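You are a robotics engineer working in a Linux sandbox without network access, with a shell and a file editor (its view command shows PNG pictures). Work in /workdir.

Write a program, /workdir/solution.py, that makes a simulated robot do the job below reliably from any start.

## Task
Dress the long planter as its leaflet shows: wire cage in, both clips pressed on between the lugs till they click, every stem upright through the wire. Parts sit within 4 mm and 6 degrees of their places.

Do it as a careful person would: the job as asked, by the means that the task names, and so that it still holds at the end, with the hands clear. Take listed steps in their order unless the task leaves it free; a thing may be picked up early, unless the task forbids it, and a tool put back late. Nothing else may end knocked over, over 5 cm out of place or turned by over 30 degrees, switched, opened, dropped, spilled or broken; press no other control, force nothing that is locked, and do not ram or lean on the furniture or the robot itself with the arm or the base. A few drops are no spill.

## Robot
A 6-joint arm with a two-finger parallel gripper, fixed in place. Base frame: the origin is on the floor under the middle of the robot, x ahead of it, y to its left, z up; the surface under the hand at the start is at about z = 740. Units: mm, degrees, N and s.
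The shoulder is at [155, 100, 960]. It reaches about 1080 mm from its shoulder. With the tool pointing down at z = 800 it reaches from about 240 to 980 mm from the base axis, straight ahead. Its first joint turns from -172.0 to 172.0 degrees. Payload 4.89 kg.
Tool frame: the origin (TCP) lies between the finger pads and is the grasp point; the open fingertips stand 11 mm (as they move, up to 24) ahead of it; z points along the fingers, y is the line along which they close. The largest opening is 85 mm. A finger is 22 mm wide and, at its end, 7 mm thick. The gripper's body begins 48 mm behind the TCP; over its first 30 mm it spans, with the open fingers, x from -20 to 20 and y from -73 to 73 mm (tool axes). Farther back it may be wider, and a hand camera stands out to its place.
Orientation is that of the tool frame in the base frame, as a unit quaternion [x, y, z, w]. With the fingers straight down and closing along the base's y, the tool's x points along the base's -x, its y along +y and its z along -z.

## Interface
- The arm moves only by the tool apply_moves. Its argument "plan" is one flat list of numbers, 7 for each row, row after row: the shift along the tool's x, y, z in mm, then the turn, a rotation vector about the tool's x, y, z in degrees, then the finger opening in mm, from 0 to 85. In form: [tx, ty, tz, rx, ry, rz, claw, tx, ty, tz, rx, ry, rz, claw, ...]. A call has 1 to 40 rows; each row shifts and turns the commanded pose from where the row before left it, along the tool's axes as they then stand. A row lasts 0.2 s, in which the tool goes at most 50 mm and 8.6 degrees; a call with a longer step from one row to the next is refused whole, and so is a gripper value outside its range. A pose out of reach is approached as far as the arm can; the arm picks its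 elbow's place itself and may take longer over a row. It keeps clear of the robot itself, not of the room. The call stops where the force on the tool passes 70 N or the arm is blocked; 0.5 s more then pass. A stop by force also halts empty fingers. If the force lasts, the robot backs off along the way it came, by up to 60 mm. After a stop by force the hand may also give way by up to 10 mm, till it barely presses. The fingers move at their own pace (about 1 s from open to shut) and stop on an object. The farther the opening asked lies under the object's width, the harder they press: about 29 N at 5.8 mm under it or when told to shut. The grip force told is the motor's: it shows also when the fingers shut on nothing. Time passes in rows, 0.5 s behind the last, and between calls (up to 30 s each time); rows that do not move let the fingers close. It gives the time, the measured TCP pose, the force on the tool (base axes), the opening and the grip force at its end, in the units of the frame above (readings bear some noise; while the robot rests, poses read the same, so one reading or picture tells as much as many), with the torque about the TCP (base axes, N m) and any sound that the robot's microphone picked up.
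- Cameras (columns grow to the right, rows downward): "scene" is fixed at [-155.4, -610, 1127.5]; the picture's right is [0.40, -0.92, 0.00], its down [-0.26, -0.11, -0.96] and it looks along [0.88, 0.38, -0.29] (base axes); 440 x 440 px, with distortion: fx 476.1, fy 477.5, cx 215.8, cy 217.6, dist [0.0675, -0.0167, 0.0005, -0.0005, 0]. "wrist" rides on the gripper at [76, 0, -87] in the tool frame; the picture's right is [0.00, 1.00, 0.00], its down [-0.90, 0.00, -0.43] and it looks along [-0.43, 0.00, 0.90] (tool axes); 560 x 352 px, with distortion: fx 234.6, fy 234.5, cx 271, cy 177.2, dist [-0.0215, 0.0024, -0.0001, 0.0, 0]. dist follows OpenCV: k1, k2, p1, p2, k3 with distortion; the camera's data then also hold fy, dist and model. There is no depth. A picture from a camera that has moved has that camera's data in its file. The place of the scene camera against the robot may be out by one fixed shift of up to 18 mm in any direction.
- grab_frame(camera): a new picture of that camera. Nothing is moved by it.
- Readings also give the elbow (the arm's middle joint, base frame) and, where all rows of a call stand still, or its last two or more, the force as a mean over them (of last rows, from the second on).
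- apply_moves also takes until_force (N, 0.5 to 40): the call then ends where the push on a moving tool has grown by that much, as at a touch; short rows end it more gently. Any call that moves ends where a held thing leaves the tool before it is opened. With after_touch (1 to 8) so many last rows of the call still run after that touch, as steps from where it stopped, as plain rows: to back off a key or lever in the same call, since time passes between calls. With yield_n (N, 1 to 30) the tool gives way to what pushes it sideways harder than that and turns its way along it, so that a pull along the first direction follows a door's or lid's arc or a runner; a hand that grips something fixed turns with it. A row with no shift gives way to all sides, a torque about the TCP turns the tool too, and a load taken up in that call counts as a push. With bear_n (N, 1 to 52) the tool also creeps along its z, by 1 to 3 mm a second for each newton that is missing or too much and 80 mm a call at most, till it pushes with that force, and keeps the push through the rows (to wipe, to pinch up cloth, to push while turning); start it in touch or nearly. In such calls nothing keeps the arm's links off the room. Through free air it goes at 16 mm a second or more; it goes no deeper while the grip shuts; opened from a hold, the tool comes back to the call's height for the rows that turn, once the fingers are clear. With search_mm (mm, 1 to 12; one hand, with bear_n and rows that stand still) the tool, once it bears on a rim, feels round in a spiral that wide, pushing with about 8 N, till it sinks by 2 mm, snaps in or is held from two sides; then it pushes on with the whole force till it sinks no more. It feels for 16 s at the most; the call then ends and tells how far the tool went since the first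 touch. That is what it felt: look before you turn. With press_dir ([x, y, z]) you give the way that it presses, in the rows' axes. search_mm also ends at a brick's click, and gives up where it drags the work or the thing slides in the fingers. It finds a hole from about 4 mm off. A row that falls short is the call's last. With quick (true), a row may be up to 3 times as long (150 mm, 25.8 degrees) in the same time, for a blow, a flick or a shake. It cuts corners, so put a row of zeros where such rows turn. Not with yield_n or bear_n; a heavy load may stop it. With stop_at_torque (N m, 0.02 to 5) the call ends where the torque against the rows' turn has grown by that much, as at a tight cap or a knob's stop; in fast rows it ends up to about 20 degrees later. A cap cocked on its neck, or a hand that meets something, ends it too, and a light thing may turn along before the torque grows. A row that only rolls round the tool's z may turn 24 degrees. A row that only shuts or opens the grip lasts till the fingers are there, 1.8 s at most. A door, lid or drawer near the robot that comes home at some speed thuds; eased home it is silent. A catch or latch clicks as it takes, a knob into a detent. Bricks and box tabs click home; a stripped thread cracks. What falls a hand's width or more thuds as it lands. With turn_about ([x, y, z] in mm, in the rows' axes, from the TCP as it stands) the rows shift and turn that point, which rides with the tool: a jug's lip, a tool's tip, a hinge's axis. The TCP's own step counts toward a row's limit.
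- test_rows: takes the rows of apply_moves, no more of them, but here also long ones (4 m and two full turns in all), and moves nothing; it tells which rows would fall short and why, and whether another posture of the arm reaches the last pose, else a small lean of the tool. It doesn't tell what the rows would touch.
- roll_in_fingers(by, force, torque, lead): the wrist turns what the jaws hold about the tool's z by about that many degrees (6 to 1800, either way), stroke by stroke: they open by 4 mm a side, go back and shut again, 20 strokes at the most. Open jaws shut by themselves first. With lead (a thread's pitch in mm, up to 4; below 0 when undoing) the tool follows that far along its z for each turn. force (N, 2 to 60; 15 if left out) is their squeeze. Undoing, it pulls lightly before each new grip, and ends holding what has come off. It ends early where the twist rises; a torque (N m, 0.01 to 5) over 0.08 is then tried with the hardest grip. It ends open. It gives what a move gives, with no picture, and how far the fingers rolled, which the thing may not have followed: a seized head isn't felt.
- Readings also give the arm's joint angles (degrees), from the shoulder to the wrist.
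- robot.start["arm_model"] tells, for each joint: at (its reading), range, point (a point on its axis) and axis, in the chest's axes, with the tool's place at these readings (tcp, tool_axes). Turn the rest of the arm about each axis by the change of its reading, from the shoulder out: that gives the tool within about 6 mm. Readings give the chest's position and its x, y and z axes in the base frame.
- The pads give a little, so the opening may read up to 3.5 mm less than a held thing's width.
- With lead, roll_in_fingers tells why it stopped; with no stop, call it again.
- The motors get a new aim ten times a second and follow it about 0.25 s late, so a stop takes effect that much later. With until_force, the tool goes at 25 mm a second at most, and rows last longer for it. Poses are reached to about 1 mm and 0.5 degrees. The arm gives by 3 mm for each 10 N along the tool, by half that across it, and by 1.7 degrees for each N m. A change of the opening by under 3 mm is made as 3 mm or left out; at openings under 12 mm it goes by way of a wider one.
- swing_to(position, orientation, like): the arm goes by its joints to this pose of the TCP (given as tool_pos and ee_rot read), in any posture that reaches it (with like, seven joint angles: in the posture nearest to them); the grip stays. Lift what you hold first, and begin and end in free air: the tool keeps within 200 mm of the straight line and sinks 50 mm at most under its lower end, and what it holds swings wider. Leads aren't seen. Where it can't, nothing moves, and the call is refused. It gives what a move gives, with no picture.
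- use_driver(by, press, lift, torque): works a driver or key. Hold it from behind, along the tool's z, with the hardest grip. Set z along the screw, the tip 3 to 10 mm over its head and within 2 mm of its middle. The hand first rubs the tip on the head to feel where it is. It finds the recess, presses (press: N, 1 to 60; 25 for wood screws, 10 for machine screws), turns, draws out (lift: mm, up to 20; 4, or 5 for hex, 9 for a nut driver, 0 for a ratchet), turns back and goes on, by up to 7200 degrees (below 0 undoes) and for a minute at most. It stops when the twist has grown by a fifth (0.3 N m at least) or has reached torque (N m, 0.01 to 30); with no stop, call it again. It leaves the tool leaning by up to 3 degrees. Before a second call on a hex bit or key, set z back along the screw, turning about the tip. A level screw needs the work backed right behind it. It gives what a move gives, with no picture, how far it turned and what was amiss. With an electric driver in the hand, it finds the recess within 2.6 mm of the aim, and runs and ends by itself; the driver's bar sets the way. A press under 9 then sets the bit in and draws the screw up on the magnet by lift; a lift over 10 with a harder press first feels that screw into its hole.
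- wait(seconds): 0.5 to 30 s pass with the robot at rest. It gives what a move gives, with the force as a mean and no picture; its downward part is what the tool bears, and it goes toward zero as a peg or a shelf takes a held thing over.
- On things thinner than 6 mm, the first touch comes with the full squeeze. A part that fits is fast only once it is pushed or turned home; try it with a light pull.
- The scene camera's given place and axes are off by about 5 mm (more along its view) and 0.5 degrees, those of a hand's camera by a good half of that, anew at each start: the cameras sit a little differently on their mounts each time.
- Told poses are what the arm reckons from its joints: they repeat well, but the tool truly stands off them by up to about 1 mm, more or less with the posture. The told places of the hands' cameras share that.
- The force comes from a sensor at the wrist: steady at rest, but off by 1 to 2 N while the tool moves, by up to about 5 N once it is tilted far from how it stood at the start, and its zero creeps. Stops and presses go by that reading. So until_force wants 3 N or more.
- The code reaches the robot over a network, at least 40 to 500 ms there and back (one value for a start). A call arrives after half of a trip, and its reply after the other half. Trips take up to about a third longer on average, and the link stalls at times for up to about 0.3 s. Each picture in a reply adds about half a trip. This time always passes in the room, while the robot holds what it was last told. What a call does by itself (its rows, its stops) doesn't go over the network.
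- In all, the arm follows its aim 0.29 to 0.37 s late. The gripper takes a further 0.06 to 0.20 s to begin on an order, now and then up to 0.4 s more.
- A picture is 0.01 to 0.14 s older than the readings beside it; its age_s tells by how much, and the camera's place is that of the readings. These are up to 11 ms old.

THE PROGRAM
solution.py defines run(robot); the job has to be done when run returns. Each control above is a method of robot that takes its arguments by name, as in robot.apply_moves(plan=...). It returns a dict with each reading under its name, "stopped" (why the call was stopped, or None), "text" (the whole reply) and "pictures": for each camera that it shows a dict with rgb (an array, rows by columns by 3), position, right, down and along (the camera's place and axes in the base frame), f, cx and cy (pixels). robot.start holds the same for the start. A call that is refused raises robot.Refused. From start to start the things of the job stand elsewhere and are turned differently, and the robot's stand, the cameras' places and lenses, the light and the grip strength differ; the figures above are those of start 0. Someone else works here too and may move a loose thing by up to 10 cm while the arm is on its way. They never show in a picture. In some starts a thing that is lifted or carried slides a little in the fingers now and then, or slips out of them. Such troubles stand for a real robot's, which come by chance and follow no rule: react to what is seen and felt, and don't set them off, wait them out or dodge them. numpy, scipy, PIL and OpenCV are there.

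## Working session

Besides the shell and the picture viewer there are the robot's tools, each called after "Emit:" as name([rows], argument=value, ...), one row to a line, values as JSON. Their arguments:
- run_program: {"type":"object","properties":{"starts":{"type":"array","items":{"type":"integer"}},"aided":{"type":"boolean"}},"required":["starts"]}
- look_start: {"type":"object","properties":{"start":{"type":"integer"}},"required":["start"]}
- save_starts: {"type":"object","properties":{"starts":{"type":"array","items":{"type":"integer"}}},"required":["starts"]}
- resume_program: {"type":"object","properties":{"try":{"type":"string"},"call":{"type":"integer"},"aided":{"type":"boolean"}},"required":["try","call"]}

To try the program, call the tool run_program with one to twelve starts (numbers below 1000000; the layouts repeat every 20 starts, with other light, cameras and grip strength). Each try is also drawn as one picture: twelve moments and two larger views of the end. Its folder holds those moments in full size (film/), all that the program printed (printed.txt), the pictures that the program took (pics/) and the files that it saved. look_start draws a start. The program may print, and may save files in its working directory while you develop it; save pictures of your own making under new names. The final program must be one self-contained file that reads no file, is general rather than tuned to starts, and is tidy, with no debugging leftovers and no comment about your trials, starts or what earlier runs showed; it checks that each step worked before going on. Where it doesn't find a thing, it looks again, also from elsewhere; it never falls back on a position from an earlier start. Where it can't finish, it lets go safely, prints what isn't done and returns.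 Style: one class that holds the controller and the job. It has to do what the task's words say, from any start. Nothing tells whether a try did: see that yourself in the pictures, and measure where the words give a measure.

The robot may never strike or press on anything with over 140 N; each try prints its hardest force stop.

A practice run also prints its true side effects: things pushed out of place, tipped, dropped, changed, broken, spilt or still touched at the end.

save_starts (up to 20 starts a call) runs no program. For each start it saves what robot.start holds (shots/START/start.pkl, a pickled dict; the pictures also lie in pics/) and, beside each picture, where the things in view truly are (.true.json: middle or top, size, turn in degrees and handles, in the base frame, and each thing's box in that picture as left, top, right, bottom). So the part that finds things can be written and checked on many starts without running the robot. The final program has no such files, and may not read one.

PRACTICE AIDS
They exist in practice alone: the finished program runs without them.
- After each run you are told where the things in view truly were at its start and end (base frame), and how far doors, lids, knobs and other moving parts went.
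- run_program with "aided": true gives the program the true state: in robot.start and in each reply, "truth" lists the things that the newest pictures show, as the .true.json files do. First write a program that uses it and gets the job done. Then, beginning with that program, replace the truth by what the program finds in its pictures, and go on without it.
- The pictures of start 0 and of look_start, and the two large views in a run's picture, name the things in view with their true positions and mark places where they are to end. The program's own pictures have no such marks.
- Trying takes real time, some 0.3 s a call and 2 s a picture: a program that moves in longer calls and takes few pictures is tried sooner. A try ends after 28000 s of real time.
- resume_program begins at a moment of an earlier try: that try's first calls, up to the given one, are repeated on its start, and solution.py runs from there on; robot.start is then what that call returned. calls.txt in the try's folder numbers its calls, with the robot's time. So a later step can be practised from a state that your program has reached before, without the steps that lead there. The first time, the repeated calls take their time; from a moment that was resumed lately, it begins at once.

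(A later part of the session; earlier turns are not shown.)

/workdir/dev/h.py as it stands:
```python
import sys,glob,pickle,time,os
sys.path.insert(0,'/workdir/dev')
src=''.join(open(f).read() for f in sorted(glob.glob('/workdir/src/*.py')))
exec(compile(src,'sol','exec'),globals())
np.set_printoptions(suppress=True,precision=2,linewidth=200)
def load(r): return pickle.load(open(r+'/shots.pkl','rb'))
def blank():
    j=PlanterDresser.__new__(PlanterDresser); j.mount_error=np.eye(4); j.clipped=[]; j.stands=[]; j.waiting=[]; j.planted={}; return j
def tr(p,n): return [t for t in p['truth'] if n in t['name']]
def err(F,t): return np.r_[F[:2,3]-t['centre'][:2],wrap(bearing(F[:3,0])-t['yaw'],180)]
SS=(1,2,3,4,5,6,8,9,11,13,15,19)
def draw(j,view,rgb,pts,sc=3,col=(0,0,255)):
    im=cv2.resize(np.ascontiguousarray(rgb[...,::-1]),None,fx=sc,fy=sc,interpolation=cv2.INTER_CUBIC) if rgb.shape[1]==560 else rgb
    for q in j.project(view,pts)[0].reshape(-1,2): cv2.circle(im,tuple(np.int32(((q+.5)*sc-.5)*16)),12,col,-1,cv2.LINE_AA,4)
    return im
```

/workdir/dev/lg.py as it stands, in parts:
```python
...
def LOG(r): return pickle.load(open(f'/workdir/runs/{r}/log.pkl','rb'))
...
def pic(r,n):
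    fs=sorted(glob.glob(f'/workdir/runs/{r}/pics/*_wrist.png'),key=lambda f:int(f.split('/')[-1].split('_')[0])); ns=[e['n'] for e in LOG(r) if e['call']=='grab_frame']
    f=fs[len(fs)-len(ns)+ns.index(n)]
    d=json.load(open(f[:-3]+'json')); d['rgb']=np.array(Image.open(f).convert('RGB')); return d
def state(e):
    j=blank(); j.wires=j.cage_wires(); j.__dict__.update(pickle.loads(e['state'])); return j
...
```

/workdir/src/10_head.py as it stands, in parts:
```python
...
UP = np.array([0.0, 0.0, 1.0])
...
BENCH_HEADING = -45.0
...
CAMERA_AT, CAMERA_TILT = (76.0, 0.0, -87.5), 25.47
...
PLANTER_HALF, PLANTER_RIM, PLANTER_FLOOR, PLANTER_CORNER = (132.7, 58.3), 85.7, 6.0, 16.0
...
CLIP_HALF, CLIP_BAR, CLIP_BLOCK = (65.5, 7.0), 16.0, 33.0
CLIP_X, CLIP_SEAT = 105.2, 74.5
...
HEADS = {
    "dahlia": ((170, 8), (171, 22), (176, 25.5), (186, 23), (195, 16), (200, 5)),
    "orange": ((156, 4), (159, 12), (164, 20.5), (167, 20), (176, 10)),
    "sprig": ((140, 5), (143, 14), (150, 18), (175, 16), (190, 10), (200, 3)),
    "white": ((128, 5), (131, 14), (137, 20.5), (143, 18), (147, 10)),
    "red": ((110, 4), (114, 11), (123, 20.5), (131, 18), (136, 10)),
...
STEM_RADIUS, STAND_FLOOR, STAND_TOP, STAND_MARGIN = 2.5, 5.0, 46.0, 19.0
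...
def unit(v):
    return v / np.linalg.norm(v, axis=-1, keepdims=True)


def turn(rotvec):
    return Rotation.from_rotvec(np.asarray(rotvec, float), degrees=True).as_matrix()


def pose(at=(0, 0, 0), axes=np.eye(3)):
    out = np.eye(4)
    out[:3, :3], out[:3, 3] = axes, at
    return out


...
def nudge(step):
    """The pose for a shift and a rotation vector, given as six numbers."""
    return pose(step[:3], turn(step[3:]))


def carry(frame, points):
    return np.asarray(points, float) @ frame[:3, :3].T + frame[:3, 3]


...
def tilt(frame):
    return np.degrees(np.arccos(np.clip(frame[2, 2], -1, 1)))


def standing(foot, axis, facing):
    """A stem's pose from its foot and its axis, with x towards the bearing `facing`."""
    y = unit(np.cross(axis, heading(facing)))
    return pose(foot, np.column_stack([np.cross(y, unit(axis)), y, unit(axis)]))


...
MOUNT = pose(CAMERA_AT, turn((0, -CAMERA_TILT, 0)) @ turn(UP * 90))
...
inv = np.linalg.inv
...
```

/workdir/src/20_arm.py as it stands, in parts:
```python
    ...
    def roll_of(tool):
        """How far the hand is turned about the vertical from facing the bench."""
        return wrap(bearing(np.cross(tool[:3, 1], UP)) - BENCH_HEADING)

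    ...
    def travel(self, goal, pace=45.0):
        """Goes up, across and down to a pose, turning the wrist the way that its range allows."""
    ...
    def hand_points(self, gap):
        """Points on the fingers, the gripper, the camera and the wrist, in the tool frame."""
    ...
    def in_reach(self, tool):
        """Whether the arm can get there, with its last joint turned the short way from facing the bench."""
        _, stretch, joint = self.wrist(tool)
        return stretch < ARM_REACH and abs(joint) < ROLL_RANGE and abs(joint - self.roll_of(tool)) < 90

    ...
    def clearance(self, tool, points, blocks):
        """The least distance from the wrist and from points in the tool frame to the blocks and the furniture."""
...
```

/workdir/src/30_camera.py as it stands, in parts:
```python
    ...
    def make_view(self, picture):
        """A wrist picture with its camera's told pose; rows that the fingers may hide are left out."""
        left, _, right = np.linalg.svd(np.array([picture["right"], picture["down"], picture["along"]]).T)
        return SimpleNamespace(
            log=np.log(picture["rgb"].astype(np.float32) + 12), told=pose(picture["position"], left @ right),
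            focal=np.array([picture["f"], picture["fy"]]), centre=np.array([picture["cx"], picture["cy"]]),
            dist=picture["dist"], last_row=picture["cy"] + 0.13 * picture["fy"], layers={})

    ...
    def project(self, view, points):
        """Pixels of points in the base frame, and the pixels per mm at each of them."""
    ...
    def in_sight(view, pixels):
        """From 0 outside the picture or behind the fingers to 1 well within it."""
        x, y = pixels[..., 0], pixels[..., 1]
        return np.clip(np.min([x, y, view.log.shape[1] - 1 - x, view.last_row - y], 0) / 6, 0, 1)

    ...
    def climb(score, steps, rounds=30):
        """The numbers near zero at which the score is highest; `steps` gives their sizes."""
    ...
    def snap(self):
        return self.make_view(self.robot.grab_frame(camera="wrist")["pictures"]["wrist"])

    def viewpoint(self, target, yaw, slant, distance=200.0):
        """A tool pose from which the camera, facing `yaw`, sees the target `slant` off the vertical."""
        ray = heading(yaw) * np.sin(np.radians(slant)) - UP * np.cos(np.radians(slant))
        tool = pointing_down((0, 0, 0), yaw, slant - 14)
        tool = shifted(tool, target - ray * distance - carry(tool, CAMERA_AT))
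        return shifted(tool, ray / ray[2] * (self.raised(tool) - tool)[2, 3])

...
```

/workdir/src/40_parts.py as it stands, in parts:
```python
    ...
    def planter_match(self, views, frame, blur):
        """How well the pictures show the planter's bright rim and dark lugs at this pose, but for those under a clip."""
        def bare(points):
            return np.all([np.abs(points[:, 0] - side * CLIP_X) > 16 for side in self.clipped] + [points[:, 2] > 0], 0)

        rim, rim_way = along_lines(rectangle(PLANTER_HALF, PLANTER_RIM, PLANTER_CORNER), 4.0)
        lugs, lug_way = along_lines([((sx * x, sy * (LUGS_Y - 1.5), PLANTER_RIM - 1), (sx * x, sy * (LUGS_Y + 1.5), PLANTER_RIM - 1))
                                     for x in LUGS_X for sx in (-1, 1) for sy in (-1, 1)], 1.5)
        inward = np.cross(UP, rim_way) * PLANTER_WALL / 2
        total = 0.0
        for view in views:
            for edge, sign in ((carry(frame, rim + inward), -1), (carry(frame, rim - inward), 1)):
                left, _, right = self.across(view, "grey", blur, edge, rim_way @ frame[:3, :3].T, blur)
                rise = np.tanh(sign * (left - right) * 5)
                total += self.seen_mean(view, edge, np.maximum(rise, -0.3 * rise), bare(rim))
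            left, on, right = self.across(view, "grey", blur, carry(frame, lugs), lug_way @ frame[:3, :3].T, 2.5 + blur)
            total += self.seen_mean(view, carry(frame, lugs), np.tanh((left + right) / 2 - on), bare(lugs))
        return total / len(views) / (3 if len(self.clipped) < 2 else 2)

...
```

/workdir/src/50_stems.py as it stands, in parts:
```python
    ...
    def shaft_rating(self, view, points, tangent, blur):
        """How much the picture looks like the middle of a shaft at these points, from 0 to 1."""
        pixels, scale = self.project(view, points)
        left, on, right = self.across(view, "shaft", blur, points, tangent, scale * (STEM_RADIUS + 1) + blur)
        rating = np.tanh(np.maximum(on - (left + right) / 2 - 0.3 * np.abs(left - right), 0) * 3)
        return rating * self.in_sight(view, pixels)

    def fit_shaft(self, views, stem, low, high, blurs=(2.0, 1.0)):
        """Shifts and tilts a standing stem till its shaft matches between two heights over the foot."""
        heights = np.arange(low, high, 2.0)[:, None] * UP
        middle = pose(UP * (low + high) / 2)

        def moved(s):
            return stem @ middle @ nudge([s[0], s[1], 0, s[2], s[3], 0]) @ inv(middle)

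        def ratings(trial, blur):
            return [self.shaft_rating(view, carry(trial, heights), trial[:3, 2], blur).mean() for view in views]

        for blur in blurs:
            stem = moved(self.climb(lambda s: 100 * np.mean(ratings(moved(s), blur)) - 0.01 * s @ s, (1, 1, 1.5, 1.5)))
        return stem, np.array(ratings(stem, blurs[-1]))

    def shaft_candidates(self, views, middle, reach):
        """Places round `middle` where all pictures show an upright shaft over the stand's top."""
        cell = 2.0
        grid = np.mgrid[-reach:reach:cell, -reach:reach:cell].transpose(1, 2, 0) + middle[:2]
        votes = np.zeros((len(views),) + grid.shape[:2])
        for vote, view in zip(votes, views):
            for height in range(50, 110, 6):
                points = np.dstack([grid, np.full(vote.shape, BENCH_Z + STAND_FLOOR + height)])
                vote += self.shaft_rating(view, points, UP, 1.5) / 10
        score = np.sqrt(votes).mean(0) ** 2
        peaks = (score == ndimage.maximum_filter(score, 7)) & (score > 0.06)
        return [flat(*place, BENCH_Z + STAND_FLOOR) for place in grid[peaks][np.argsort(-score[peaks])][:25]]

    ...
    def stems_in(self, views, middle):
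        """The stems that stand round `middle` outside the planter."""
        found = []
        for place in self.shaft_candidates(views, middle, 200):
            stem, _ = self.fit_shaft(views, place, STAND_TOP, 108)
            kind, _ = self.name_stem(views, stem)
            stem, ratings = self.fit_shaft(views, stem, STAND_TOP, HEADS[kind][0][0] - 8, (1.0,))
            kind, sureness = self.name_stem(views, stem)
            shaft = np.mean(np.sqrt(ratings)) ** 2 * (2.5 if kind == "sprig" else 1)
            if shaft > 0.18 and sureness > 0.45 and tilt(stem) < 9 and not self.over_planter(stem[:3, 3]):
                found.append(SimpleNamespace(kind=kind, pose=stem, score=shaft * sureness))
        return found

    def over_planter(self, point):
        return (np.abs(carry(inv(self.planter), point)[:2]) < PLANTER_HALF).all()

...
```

```bash
cd /workdir; python3 - <<'E'
p='src/50_stems.py'; s=open(p).read()
a=s.index('    def fit_shaft'); b=s.index('    def shaft_candidates')
s=s[:a]+'''    def fit_shaft(self, views, stem, heights, seen=None, blurs=(2.0, 1.0)):
        """Shifts and tilts a stem's pose till its shaft matches at these heights, of which each view has `seen` some."""
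        seen = np.ones((len(views), len(heights))) if seen is None else seen
        middle = pose(UP * heights.mean())

        def moved(s):
            return stem @ middle @ nudge([s[0], s[1], 0, s[2], s[3], 0]) @ inv(middle)

        def ratings(trial, blur):
            return seen * [self.shaft_rating(view, carry(trial, heights[:, None] * UP), trial[:3, 2], blur) for view in views]

        for blur in blurs:
            stem = moved(self.climb(lambda s: 100 * ratings(moved(s), blur).sum() / max(seen.sum(), 1) - 0.01 * s @ s,
                                    (1, 1, 1.5, 1.5)))
        return stem, ratings(stem, blurs[-1]).sum(1) / np.maximum(seen.sum(1), 1)

'''+s[b:]
s=s.replace("self.fit_shaft(views, place, STAND_TOP, 108)","self.fit_shaft(views, place, np.arange(STAND_TOP, 108, 2))")
s=s.replace("self.fit_shaft(views, stem, STAND_TOP, HEADS[kind][0][0] - 8, (1.0,))","self.fit_shaft(views, stem, np.arange(STAND_TOP, HEADS[kind][0][0] - 8, 2), blurs=(1.0,))")
a=s.index('    def over_planter')
s=s[:a]+'''    # ------------------------------------------------------------------ measuring stems

    def over_planter(self, point):
        return (np.abs(carry(inv(self.planter), point)[:2]) < PLANTER_HALF).all()

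    def stems(self):
        return self.waiting + list(self.planted.values())

    def bare_heights(self, stem):
        """The heights over the foot at which a standing stem's shaft can be seen."""
        return np.arange(6 if self.over_planter(stem.pose[:3, 3]) else STAND_TOP, HEADS[stem.kind][0][0] - 4, 2.0)

    def visible(self, eye, points, stem):
        """Which points of a stem no head, no other shaft and no part of the planter hides from the eye."""
        def at(z):
            part = np.maximum((z - points[..., 2:]) / (eye[2] - points[..., 2:]), 0)
            return points + part * (eye - points), part[..., 0] > 0

        crossing, below = at(self.planter[2, 3] + PLANTER_RIM)
        x, y, _ = np.moveaxis(np.abs(carry(inv(self.planter), crossing)), -1, 0)
        inside = (x < CLIP_X - CLIP_HALF[1] - 3) & (y < PLANTER_HALF[1] - 4)
        beyond = (x > PLANTER_HALF[0] + 4) | (y > PLANTER_HALF[1] + 4)
        clear = ~below | (inside if self.over_planter(stem.pose[:3, 3]) else beyond)
        rays = unit(points - eye)
        for other in self.stems():
            foot, axis = other.pose[:3, 3], other.pose[:3, 2]
            for height, radius in HEADS[other.kind]:
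                crossing, below = at(foot[2] + height)
                clear &= ~below | (np.linalg.norm(crossing - foot - axis * height, axis=-1) > radius + 2)
            if other is not stem:
                normal = np.cross(axis, rays)
                height = (np.cross(eye - foot, rays) * normal).sum(-1) / (normal ** 2).sum(-1)
                clear &= (np.abs(unit(normal) @ (foot - eye)) > 6.5) | (height < 0) | (height > HEADS[other.kind][0][0])
        return clear

    @staticmethod
    def insight(eye, stem, heights):
        """What a view of a shaft at these heights tells about the places of its foot and of its point 100 mm up."""
        ray = carry(stem, UP * 70) - eye
        side = unit(np.cross(UP, ray))[:2]
        rows = np.hstack([np.outer(1 - heights / 100, side), np.outer(heights / 100, side)])
        return rows.T @ rows * np.hypot(*unit(ray)[:2]) * 250 ** 2 / (ray @ ray)

    @staticmethod
    def doubt(insights):
        """About how many mm a fit to views with these insights may be off."""
        return np.trace(inv(sum(insights) + 1e-3 * np.eye(4))) ** 0.5

    def viewpoints_for(self, stem):
        """Tool poses for looking at a standing stem: the pair that tells most, then the best additions."""
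        heights = self.bare_heights(stem)
        points = carry(stem.pose, heights[:, None] * UP)
        tools, insights = [], []
        for roll in range(-150, 151, 15):
            for slant in (22, 34, 46):
                tool = self.viewpoint(points.mean(0), BENCH_HEADING + roll, slant)
                if self.in_reach(tool) and self.clearance(tool, self.hand_points(85), []) > 20:
                    eye = carry(tool, CAMERA_AT)
                    tools.append(tool)
                    insights.append(self.insight(eye, stem.pose, heights[self.visible(eye, points, stem)]) * (1 - abs(roll) / 900))

        def doubt(chosen):
            return self.doubt([insights[i] for i in chosen])

        chosen = sorted(min(itertools.combinations(range(len(tools)), 2), key=doubt),
                        key=lambda i: abs(self.roll_of(tools[i]) - self.roll_of(self.tool)))
        while len(chosen) < 5:
            chosen.append(min(set(range(len(tools))) - set(chosen), key=lambda i: doubt(chosen + [i])))
        return [tools[i] for i in chosen]

    def refit_stem(self, stem, views):
        """Fits a standing stem to the pictures, within 14 mm of where it was. Tells whether they show it well."""
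        heights, eyes = self.bare_heights(stem), [view.told[:3, 3] for view in views]
        pivot = stem.pose[:3, 3] + stem.pose[:3, 2] * 70
        shifts = np.array([(x, y, 0) for x in range(-14, 15, 2) for y in range(-14, 15, 2)])
        axes = unit(UP + 0.06 * np.array([(x, y, 0) for x in range(-2, 3) for y in range(-2, 3)]))
        points = pivot + shifts[:, None, None] + axes[:, None] * (heights[::3, None] - 70)
        score = -0.003 * np.linalg.norm(shifts, axis=1)[:, None]
        for view, eye in zip(views, eyes):
            seen = self.visible(eye, points[:, [len(axes) // 2]], stem)
            score = score + np.mean(self.shaft_rating(view, points, UP, 2.0) * seen, -1) ** 0.5 / len(views)
        shift, axis = np.unravel_index(score.argmax(), score.shape)
        fitted = standing(pivot + shifts[shift] - axes[axis] * 70, axes[axis], 0)
        for blur in (2.0, 1.0):
            points = carry(fitted, heights[:, None] * UP)
            seen = np.array([self.visible(eye, points, stem) * self.in_sight(view, self.project(view, points)[0])
                             for view, eye in zip(views, eyes)])
            fitted, ratings = self.fit_shaft(views, fitted, heights, seen, (blur,))
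        shown = ratings > (0.06 if stem.kind == "sprig" else 0.12)
        doubt = self.doubt([self.insight(eye, fitted, heights[(row > 0.5) & good]) for eye, row, good in zip(eyes, seen, shown)])
        self.debug = ratings, seen.sum(1), doubt
        if doubt > 1.3 or tilt(fitted) > 15:
            return False
        stem.pose = fitted @ pose(UP * (stem.pose - fitted)[2, 3])
        return True

    def measure_stem(self, stem):
        """Looks at a standing stem till its pose is clear, and updates its neighbours too. Tells whether it is there."""
        views = []
        for tool in self.viewpoints_for(stem):
            self.travel(tool)
            views.append(self.snap())
            if len(views) > 1 and self.refit_stem(stem, views):
                for other in self.stems():
                    if 0 < np.linalg.norm((other.pose - stem.pose)[:3, 3]) < 80:
                        self.refit_stem(other, views)
                return True
        return False
'''
open(p,'w').write(s)
p='src/40_parts.py'; s=open(p).read()
s=s.replace("np.maximum(rise, -0.3 * rise), bare(rim))","np.maximum(rise, -0.3 * rise), bare(rim) * (1 + np.abs(rim_way[:, 1])))")
open(p,'w').write(s)
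E
cat > dev/t20.py <<'E'
exec(open('/workdir/dev/lg.py').read())
import copy
for r in sys.argv[1:]:
    L=LOG(r); G=[e for e in L if e['call']=='grab_frame' and 'measure' in e['where']]
    for a,b in zip(G[::2],G[1::2]):
        j=state(b); V=[j.make_view(pic(r,e['n'])) for e in (a,b)]
        post='set_stem' in L[a['n']-3]['where']
        T=V[1].told; 
        if post: st=list(j.planted.values())[-1]
        else: st=min(j.waiting,key=lambda w:sum(np.linalg.norm(np.cross(unit(carry(w.pose,UP*90)-v.told[:3,3]),unit((v.told@inv(MOUNT))[:3,:3]@turn((0,-14,0))@UP))) for v in V))
        t0=time.time(); old=st.pose; ok=j.refit_stem(st,V); dt=time.time()-t0
        c=carry(st.pose,UP*HEADS[st.kind][-1][0]/2); t=min([t for t in b['truth'] if st.kind in t['name']],key=lambda t:np.linalg.norm(t['centre']-c))
        o='%d %s %s %s r%s n%s d%.2f moved %.1f err %s t%.1f/%d %.1fs'%(b['n'],'P' if post else 'R',st.kind[0],ok,j.debug[0],j.debug[1].astype(int),j.debug[2],np.linalg.norm((old-st.pose)[:3,3]),np.round((c-t['centre'])[:2],1),tilt(st.pose),t['tilt'],dt)
        for w in j.stems():
            if 0<np.linalg.norm((w.pose-st.pose)[:3,3])<80 and post:
                ok=j.refit_stem(w,V); c=carry(w.pose,UP*HEADS[w.kind][-1][0]/2); t=min([t for t in b['truth'] if w.kind in t['name']],key=lambda t:np.linalg.norm(t['centre']-c))
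                o+=' |%s d%.1f'%(w.kind[0],j.debug[2])+(' e%.1f t%.1f/%d'%(np.linalg.norm((c-t['centre'])[:2]),tilt(w.pose),t['tilt']) if ok else '')
        print(o)
E
python3 dev/t20.py 015_start3 015_start7
```

```text
79 R d True r[0.69 0.63] n[55 56] d0.88 moved 1.8 err [-0.3 -1. ] t2.5/3 0.2s
98 P d True r[0.5  0.46] n[76 77] d0.52 moved 1.1 err [-0.9 -0.5] t4.3/4 0.2s
102 R o True r[0.34 0.6 ] n[52 52] d0.93 moved 0.9 err [ 0.1 -1.4] t2.9/3 0.2s
121 P o True r[0.38 0.47] n[72 72] d0.55 moved 1.0 err [-0.5 -1.1] t2.5/3 0.2s |d d0.5 e0.7 t4.6/5
125 R o True r[0.64 0.58] n[52 52] d0.94 moved 0.9 err [0.5 0.6] t2.9/3 0.2s
144 P o True r[0.5  0.41] n[72 72] d0.55 moved 0.5 err [0.5 0.3] t2.4/3 0.2s |d d0.6 e0.8 t5.0/5
148 R s True r[0.21 0.3 ] n[43 43] d1.14 moved 1.2 err [-2.   1.2] t2.9/3 0.1s
167 P s False r[0.05 0.09] n[46 58] d44.72 moved 0.0 err [  51.7 -100. ] t2.7/117 0.2s |o d0.6 e1.8 t3.8/4
171 R s True r[0.29 0.16] n[43 43] d1.14 moved 0.4 err [-2.   1.5] t2.6/3 0.2s
190 P s True r[0.22 0.23] n[62 62] d0.63 moved 5.6 err [1.1 0.1] t6.3/6 0.2s |o d0.6 e0.5 t2.6/3
194 R w False r[0.6  0.61] n[37 37] d1.35 moved 0.0 err [0.8 0.2] t2.7/3 0.1s
213 P w True r[0.37 0.45] n[55 57] d0.70 moved 1.5 err [-0.8 -0.1] t3.8/4 0.2s |d d0.7 e1.1 t5.7/5 |o d0.8 e1.5 t3.8/4 |o d0.7 e0.8 t2.4/3 |s d44.7
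217 R w False r[0.27 0.58] n[38 35] d1.36 moved 0.0 err [-4.6 -3.2] t2.9/3 0.1s
236 P w True r[0.28 0.24] n[57 58] d0.71 moved 0.3 err [-0.4 -1. ] t2.5/3 0.2s |d d0.9 e2.4 t7.0/6 |o d44.8 |o d0.6 e2.8 t5.8/3 |s d8.1 |w d6.7
240 R w False r[0.45 0.61] n[38 36] d1.35 moved 0.0 err [-2.9 -2.8] t2.8/3 0.1s
259 P w False r[0.37 0.38] n[22 56] d1.96 moved 0.0 err [-1.1 -0.2] t2.7/5 0.2s |d d0.7 e1.5 t7.1/6 |o d3.4 |o d1.1 e1.5 t5.3/3 |s d2.8 |w d44.9
263 R w False r[0.59 0.57] n[37 37] d1.34 moved 0.0 err [1.  0.3] t2.9/3 0.1s
283 P w False r[0.28 0.26] n[20 47] d2.33 moved 0.0 err [-9.   4.5] t2.7/7 0.2s |d d0.6 e2.3 t6.3/6 |o d0.6 e2.7 t4.0/4 |o d2.0 |s d3.1 |w d0.9 e3.3 t6.0/4
287 R r False r[0.38 0.27] n[30 30] d1.73 moved 0.0 err [-2.9 -1.3] t4.0/3 0.1s
306 P r True r[0.33 0.43] n[40 50] d1.14 moved 1.2 err [-0.8 -0.3] t2.4/3 0.2s |d d0.9 e6.3 t10.6/6 |o d2.0 |s d45.0 |w d44.8
310 R r False r[0.63 0.47] n[28 30] d1.82 moved 0.0 err [-2.6 -1.7] t5.7/3 0.1s
329 P r False r[0.44 0.04] n[50 39] d44.73 moved 0.0 err [-1.4  0. ] t2.7/3 0.1s |d d44.8 |o d44.7 |s d7.4 |w d2.2
333 R r False r[0.57 0.56] n[30 29] d1.77 moved 0.0 err [-0.6 -0.7] t2.2/3 0.1s
353 P r False r[0.23 0.11] n[44 28] d44.73 moved 0.0 err [-0.2 -1.5] t2.7/3 0.1s |d d16.6 |o d1.8 |s d45.5 |w d31.6
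357 R r False r[0.58 0.58] n[29 29] d1.81 moved 0.0 err [-0.4 -0.7] t1.4/3 0.1s
377 P r False r[0.09 0.2 ] n[49 50] d44.73 moved 0.0 err [-0.1 -0.8] t2.7/2 0.2s |d d0.8 e0.9 t5.6/7 |o d1.7 |s d1.0 e2.0 t7.8/6 |w d1.1 e8.7 t8.9/7 |r d44.7
79 R d False r[0.62 0.52] n[14 55] d3.32 moved 0.0 err [-0.6  1.1] t3.2/3 0.2s
98 P d True r[0.46 0.41] n[77 73] d0.52 moved 2.9 err [-1.3  0.6] t5.6/6 0.2s
102 R o True r[0.46 0.62] n[52 52] d0.93 moved 0.5 err [0.4 1.1] t3.0/3 0.2s
121 P o True r[0.51 0.43] n[72 72] d0.55 moved 1.0 err [-0.7  1.8] t2.9/3 0.2s |d d0.6 e1.4 t5.9/6
125 R o True r[0.61 0.65] n[52 52] d0.94 moved 0.2 err [-0.3  0.7] t2.8/3 0.2s
144 P o True r[0.39 0.42] n[72 72] d0.55 moved 0.5 err [-0.2 -0.1] t2.4/2 0.2s |d d0.5 e1.0 t6.8/7
148 R s True r[0.31 0.18] n[43 43] d1.13 moved 0.3 err [-2.   2.1] t3.0/3 0.1s
167 P s False r[0.04 0.04] n[41 56] d63.25 moved 0.0 err [ 20.5 -17.6] t2.7/64 0.2s |o d0.6 e1.5 t7.5/7
171 R s True r[0.3  0.23] n[40 45] d1.17 moved 1.8 err [-2.   2.3] t2.9/3 0.1s
190 P s False r[0.19 0.18] n[47 18] d3.09 moved 0.0 err [14.8 -2.2] t2.7/7 0.2s |o d0.6 e0.2 t5.5/6
194 R w False r[0.62 0.59] n[38 36] d1.35 moved 0.0 err [-2.9 -1.6] t3.6/3 0.1s
213 P w True r[0.58 0.35] n[39 56] d0.97 moved 26.2 err [11.1 13.5] t7.9/3 0.2s |d d1.0 e5.7 t2.9/7 |o d44.7 |s d44.7
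217 R w False r[0.48 0.59] n[38 35] d1.37 moved 0.0 err [-4.1 -1.3] t3.1/3 0.1s
237 P w False r[0.25 0.07] n[14 59] d44.90 moved 0.0 err [-2.6  9.6] t2.7/8 0.2s |d d44.7 |o d0.6 e1.2 t8.0/8 |o d0.6 e0.6 t6.6/6 |s d44.8
241 R w False r[0.57 0.36] n[34 39] d1.39 moved 0.0 err [-8.3 -4.5] t2.8/2 0.1s
```

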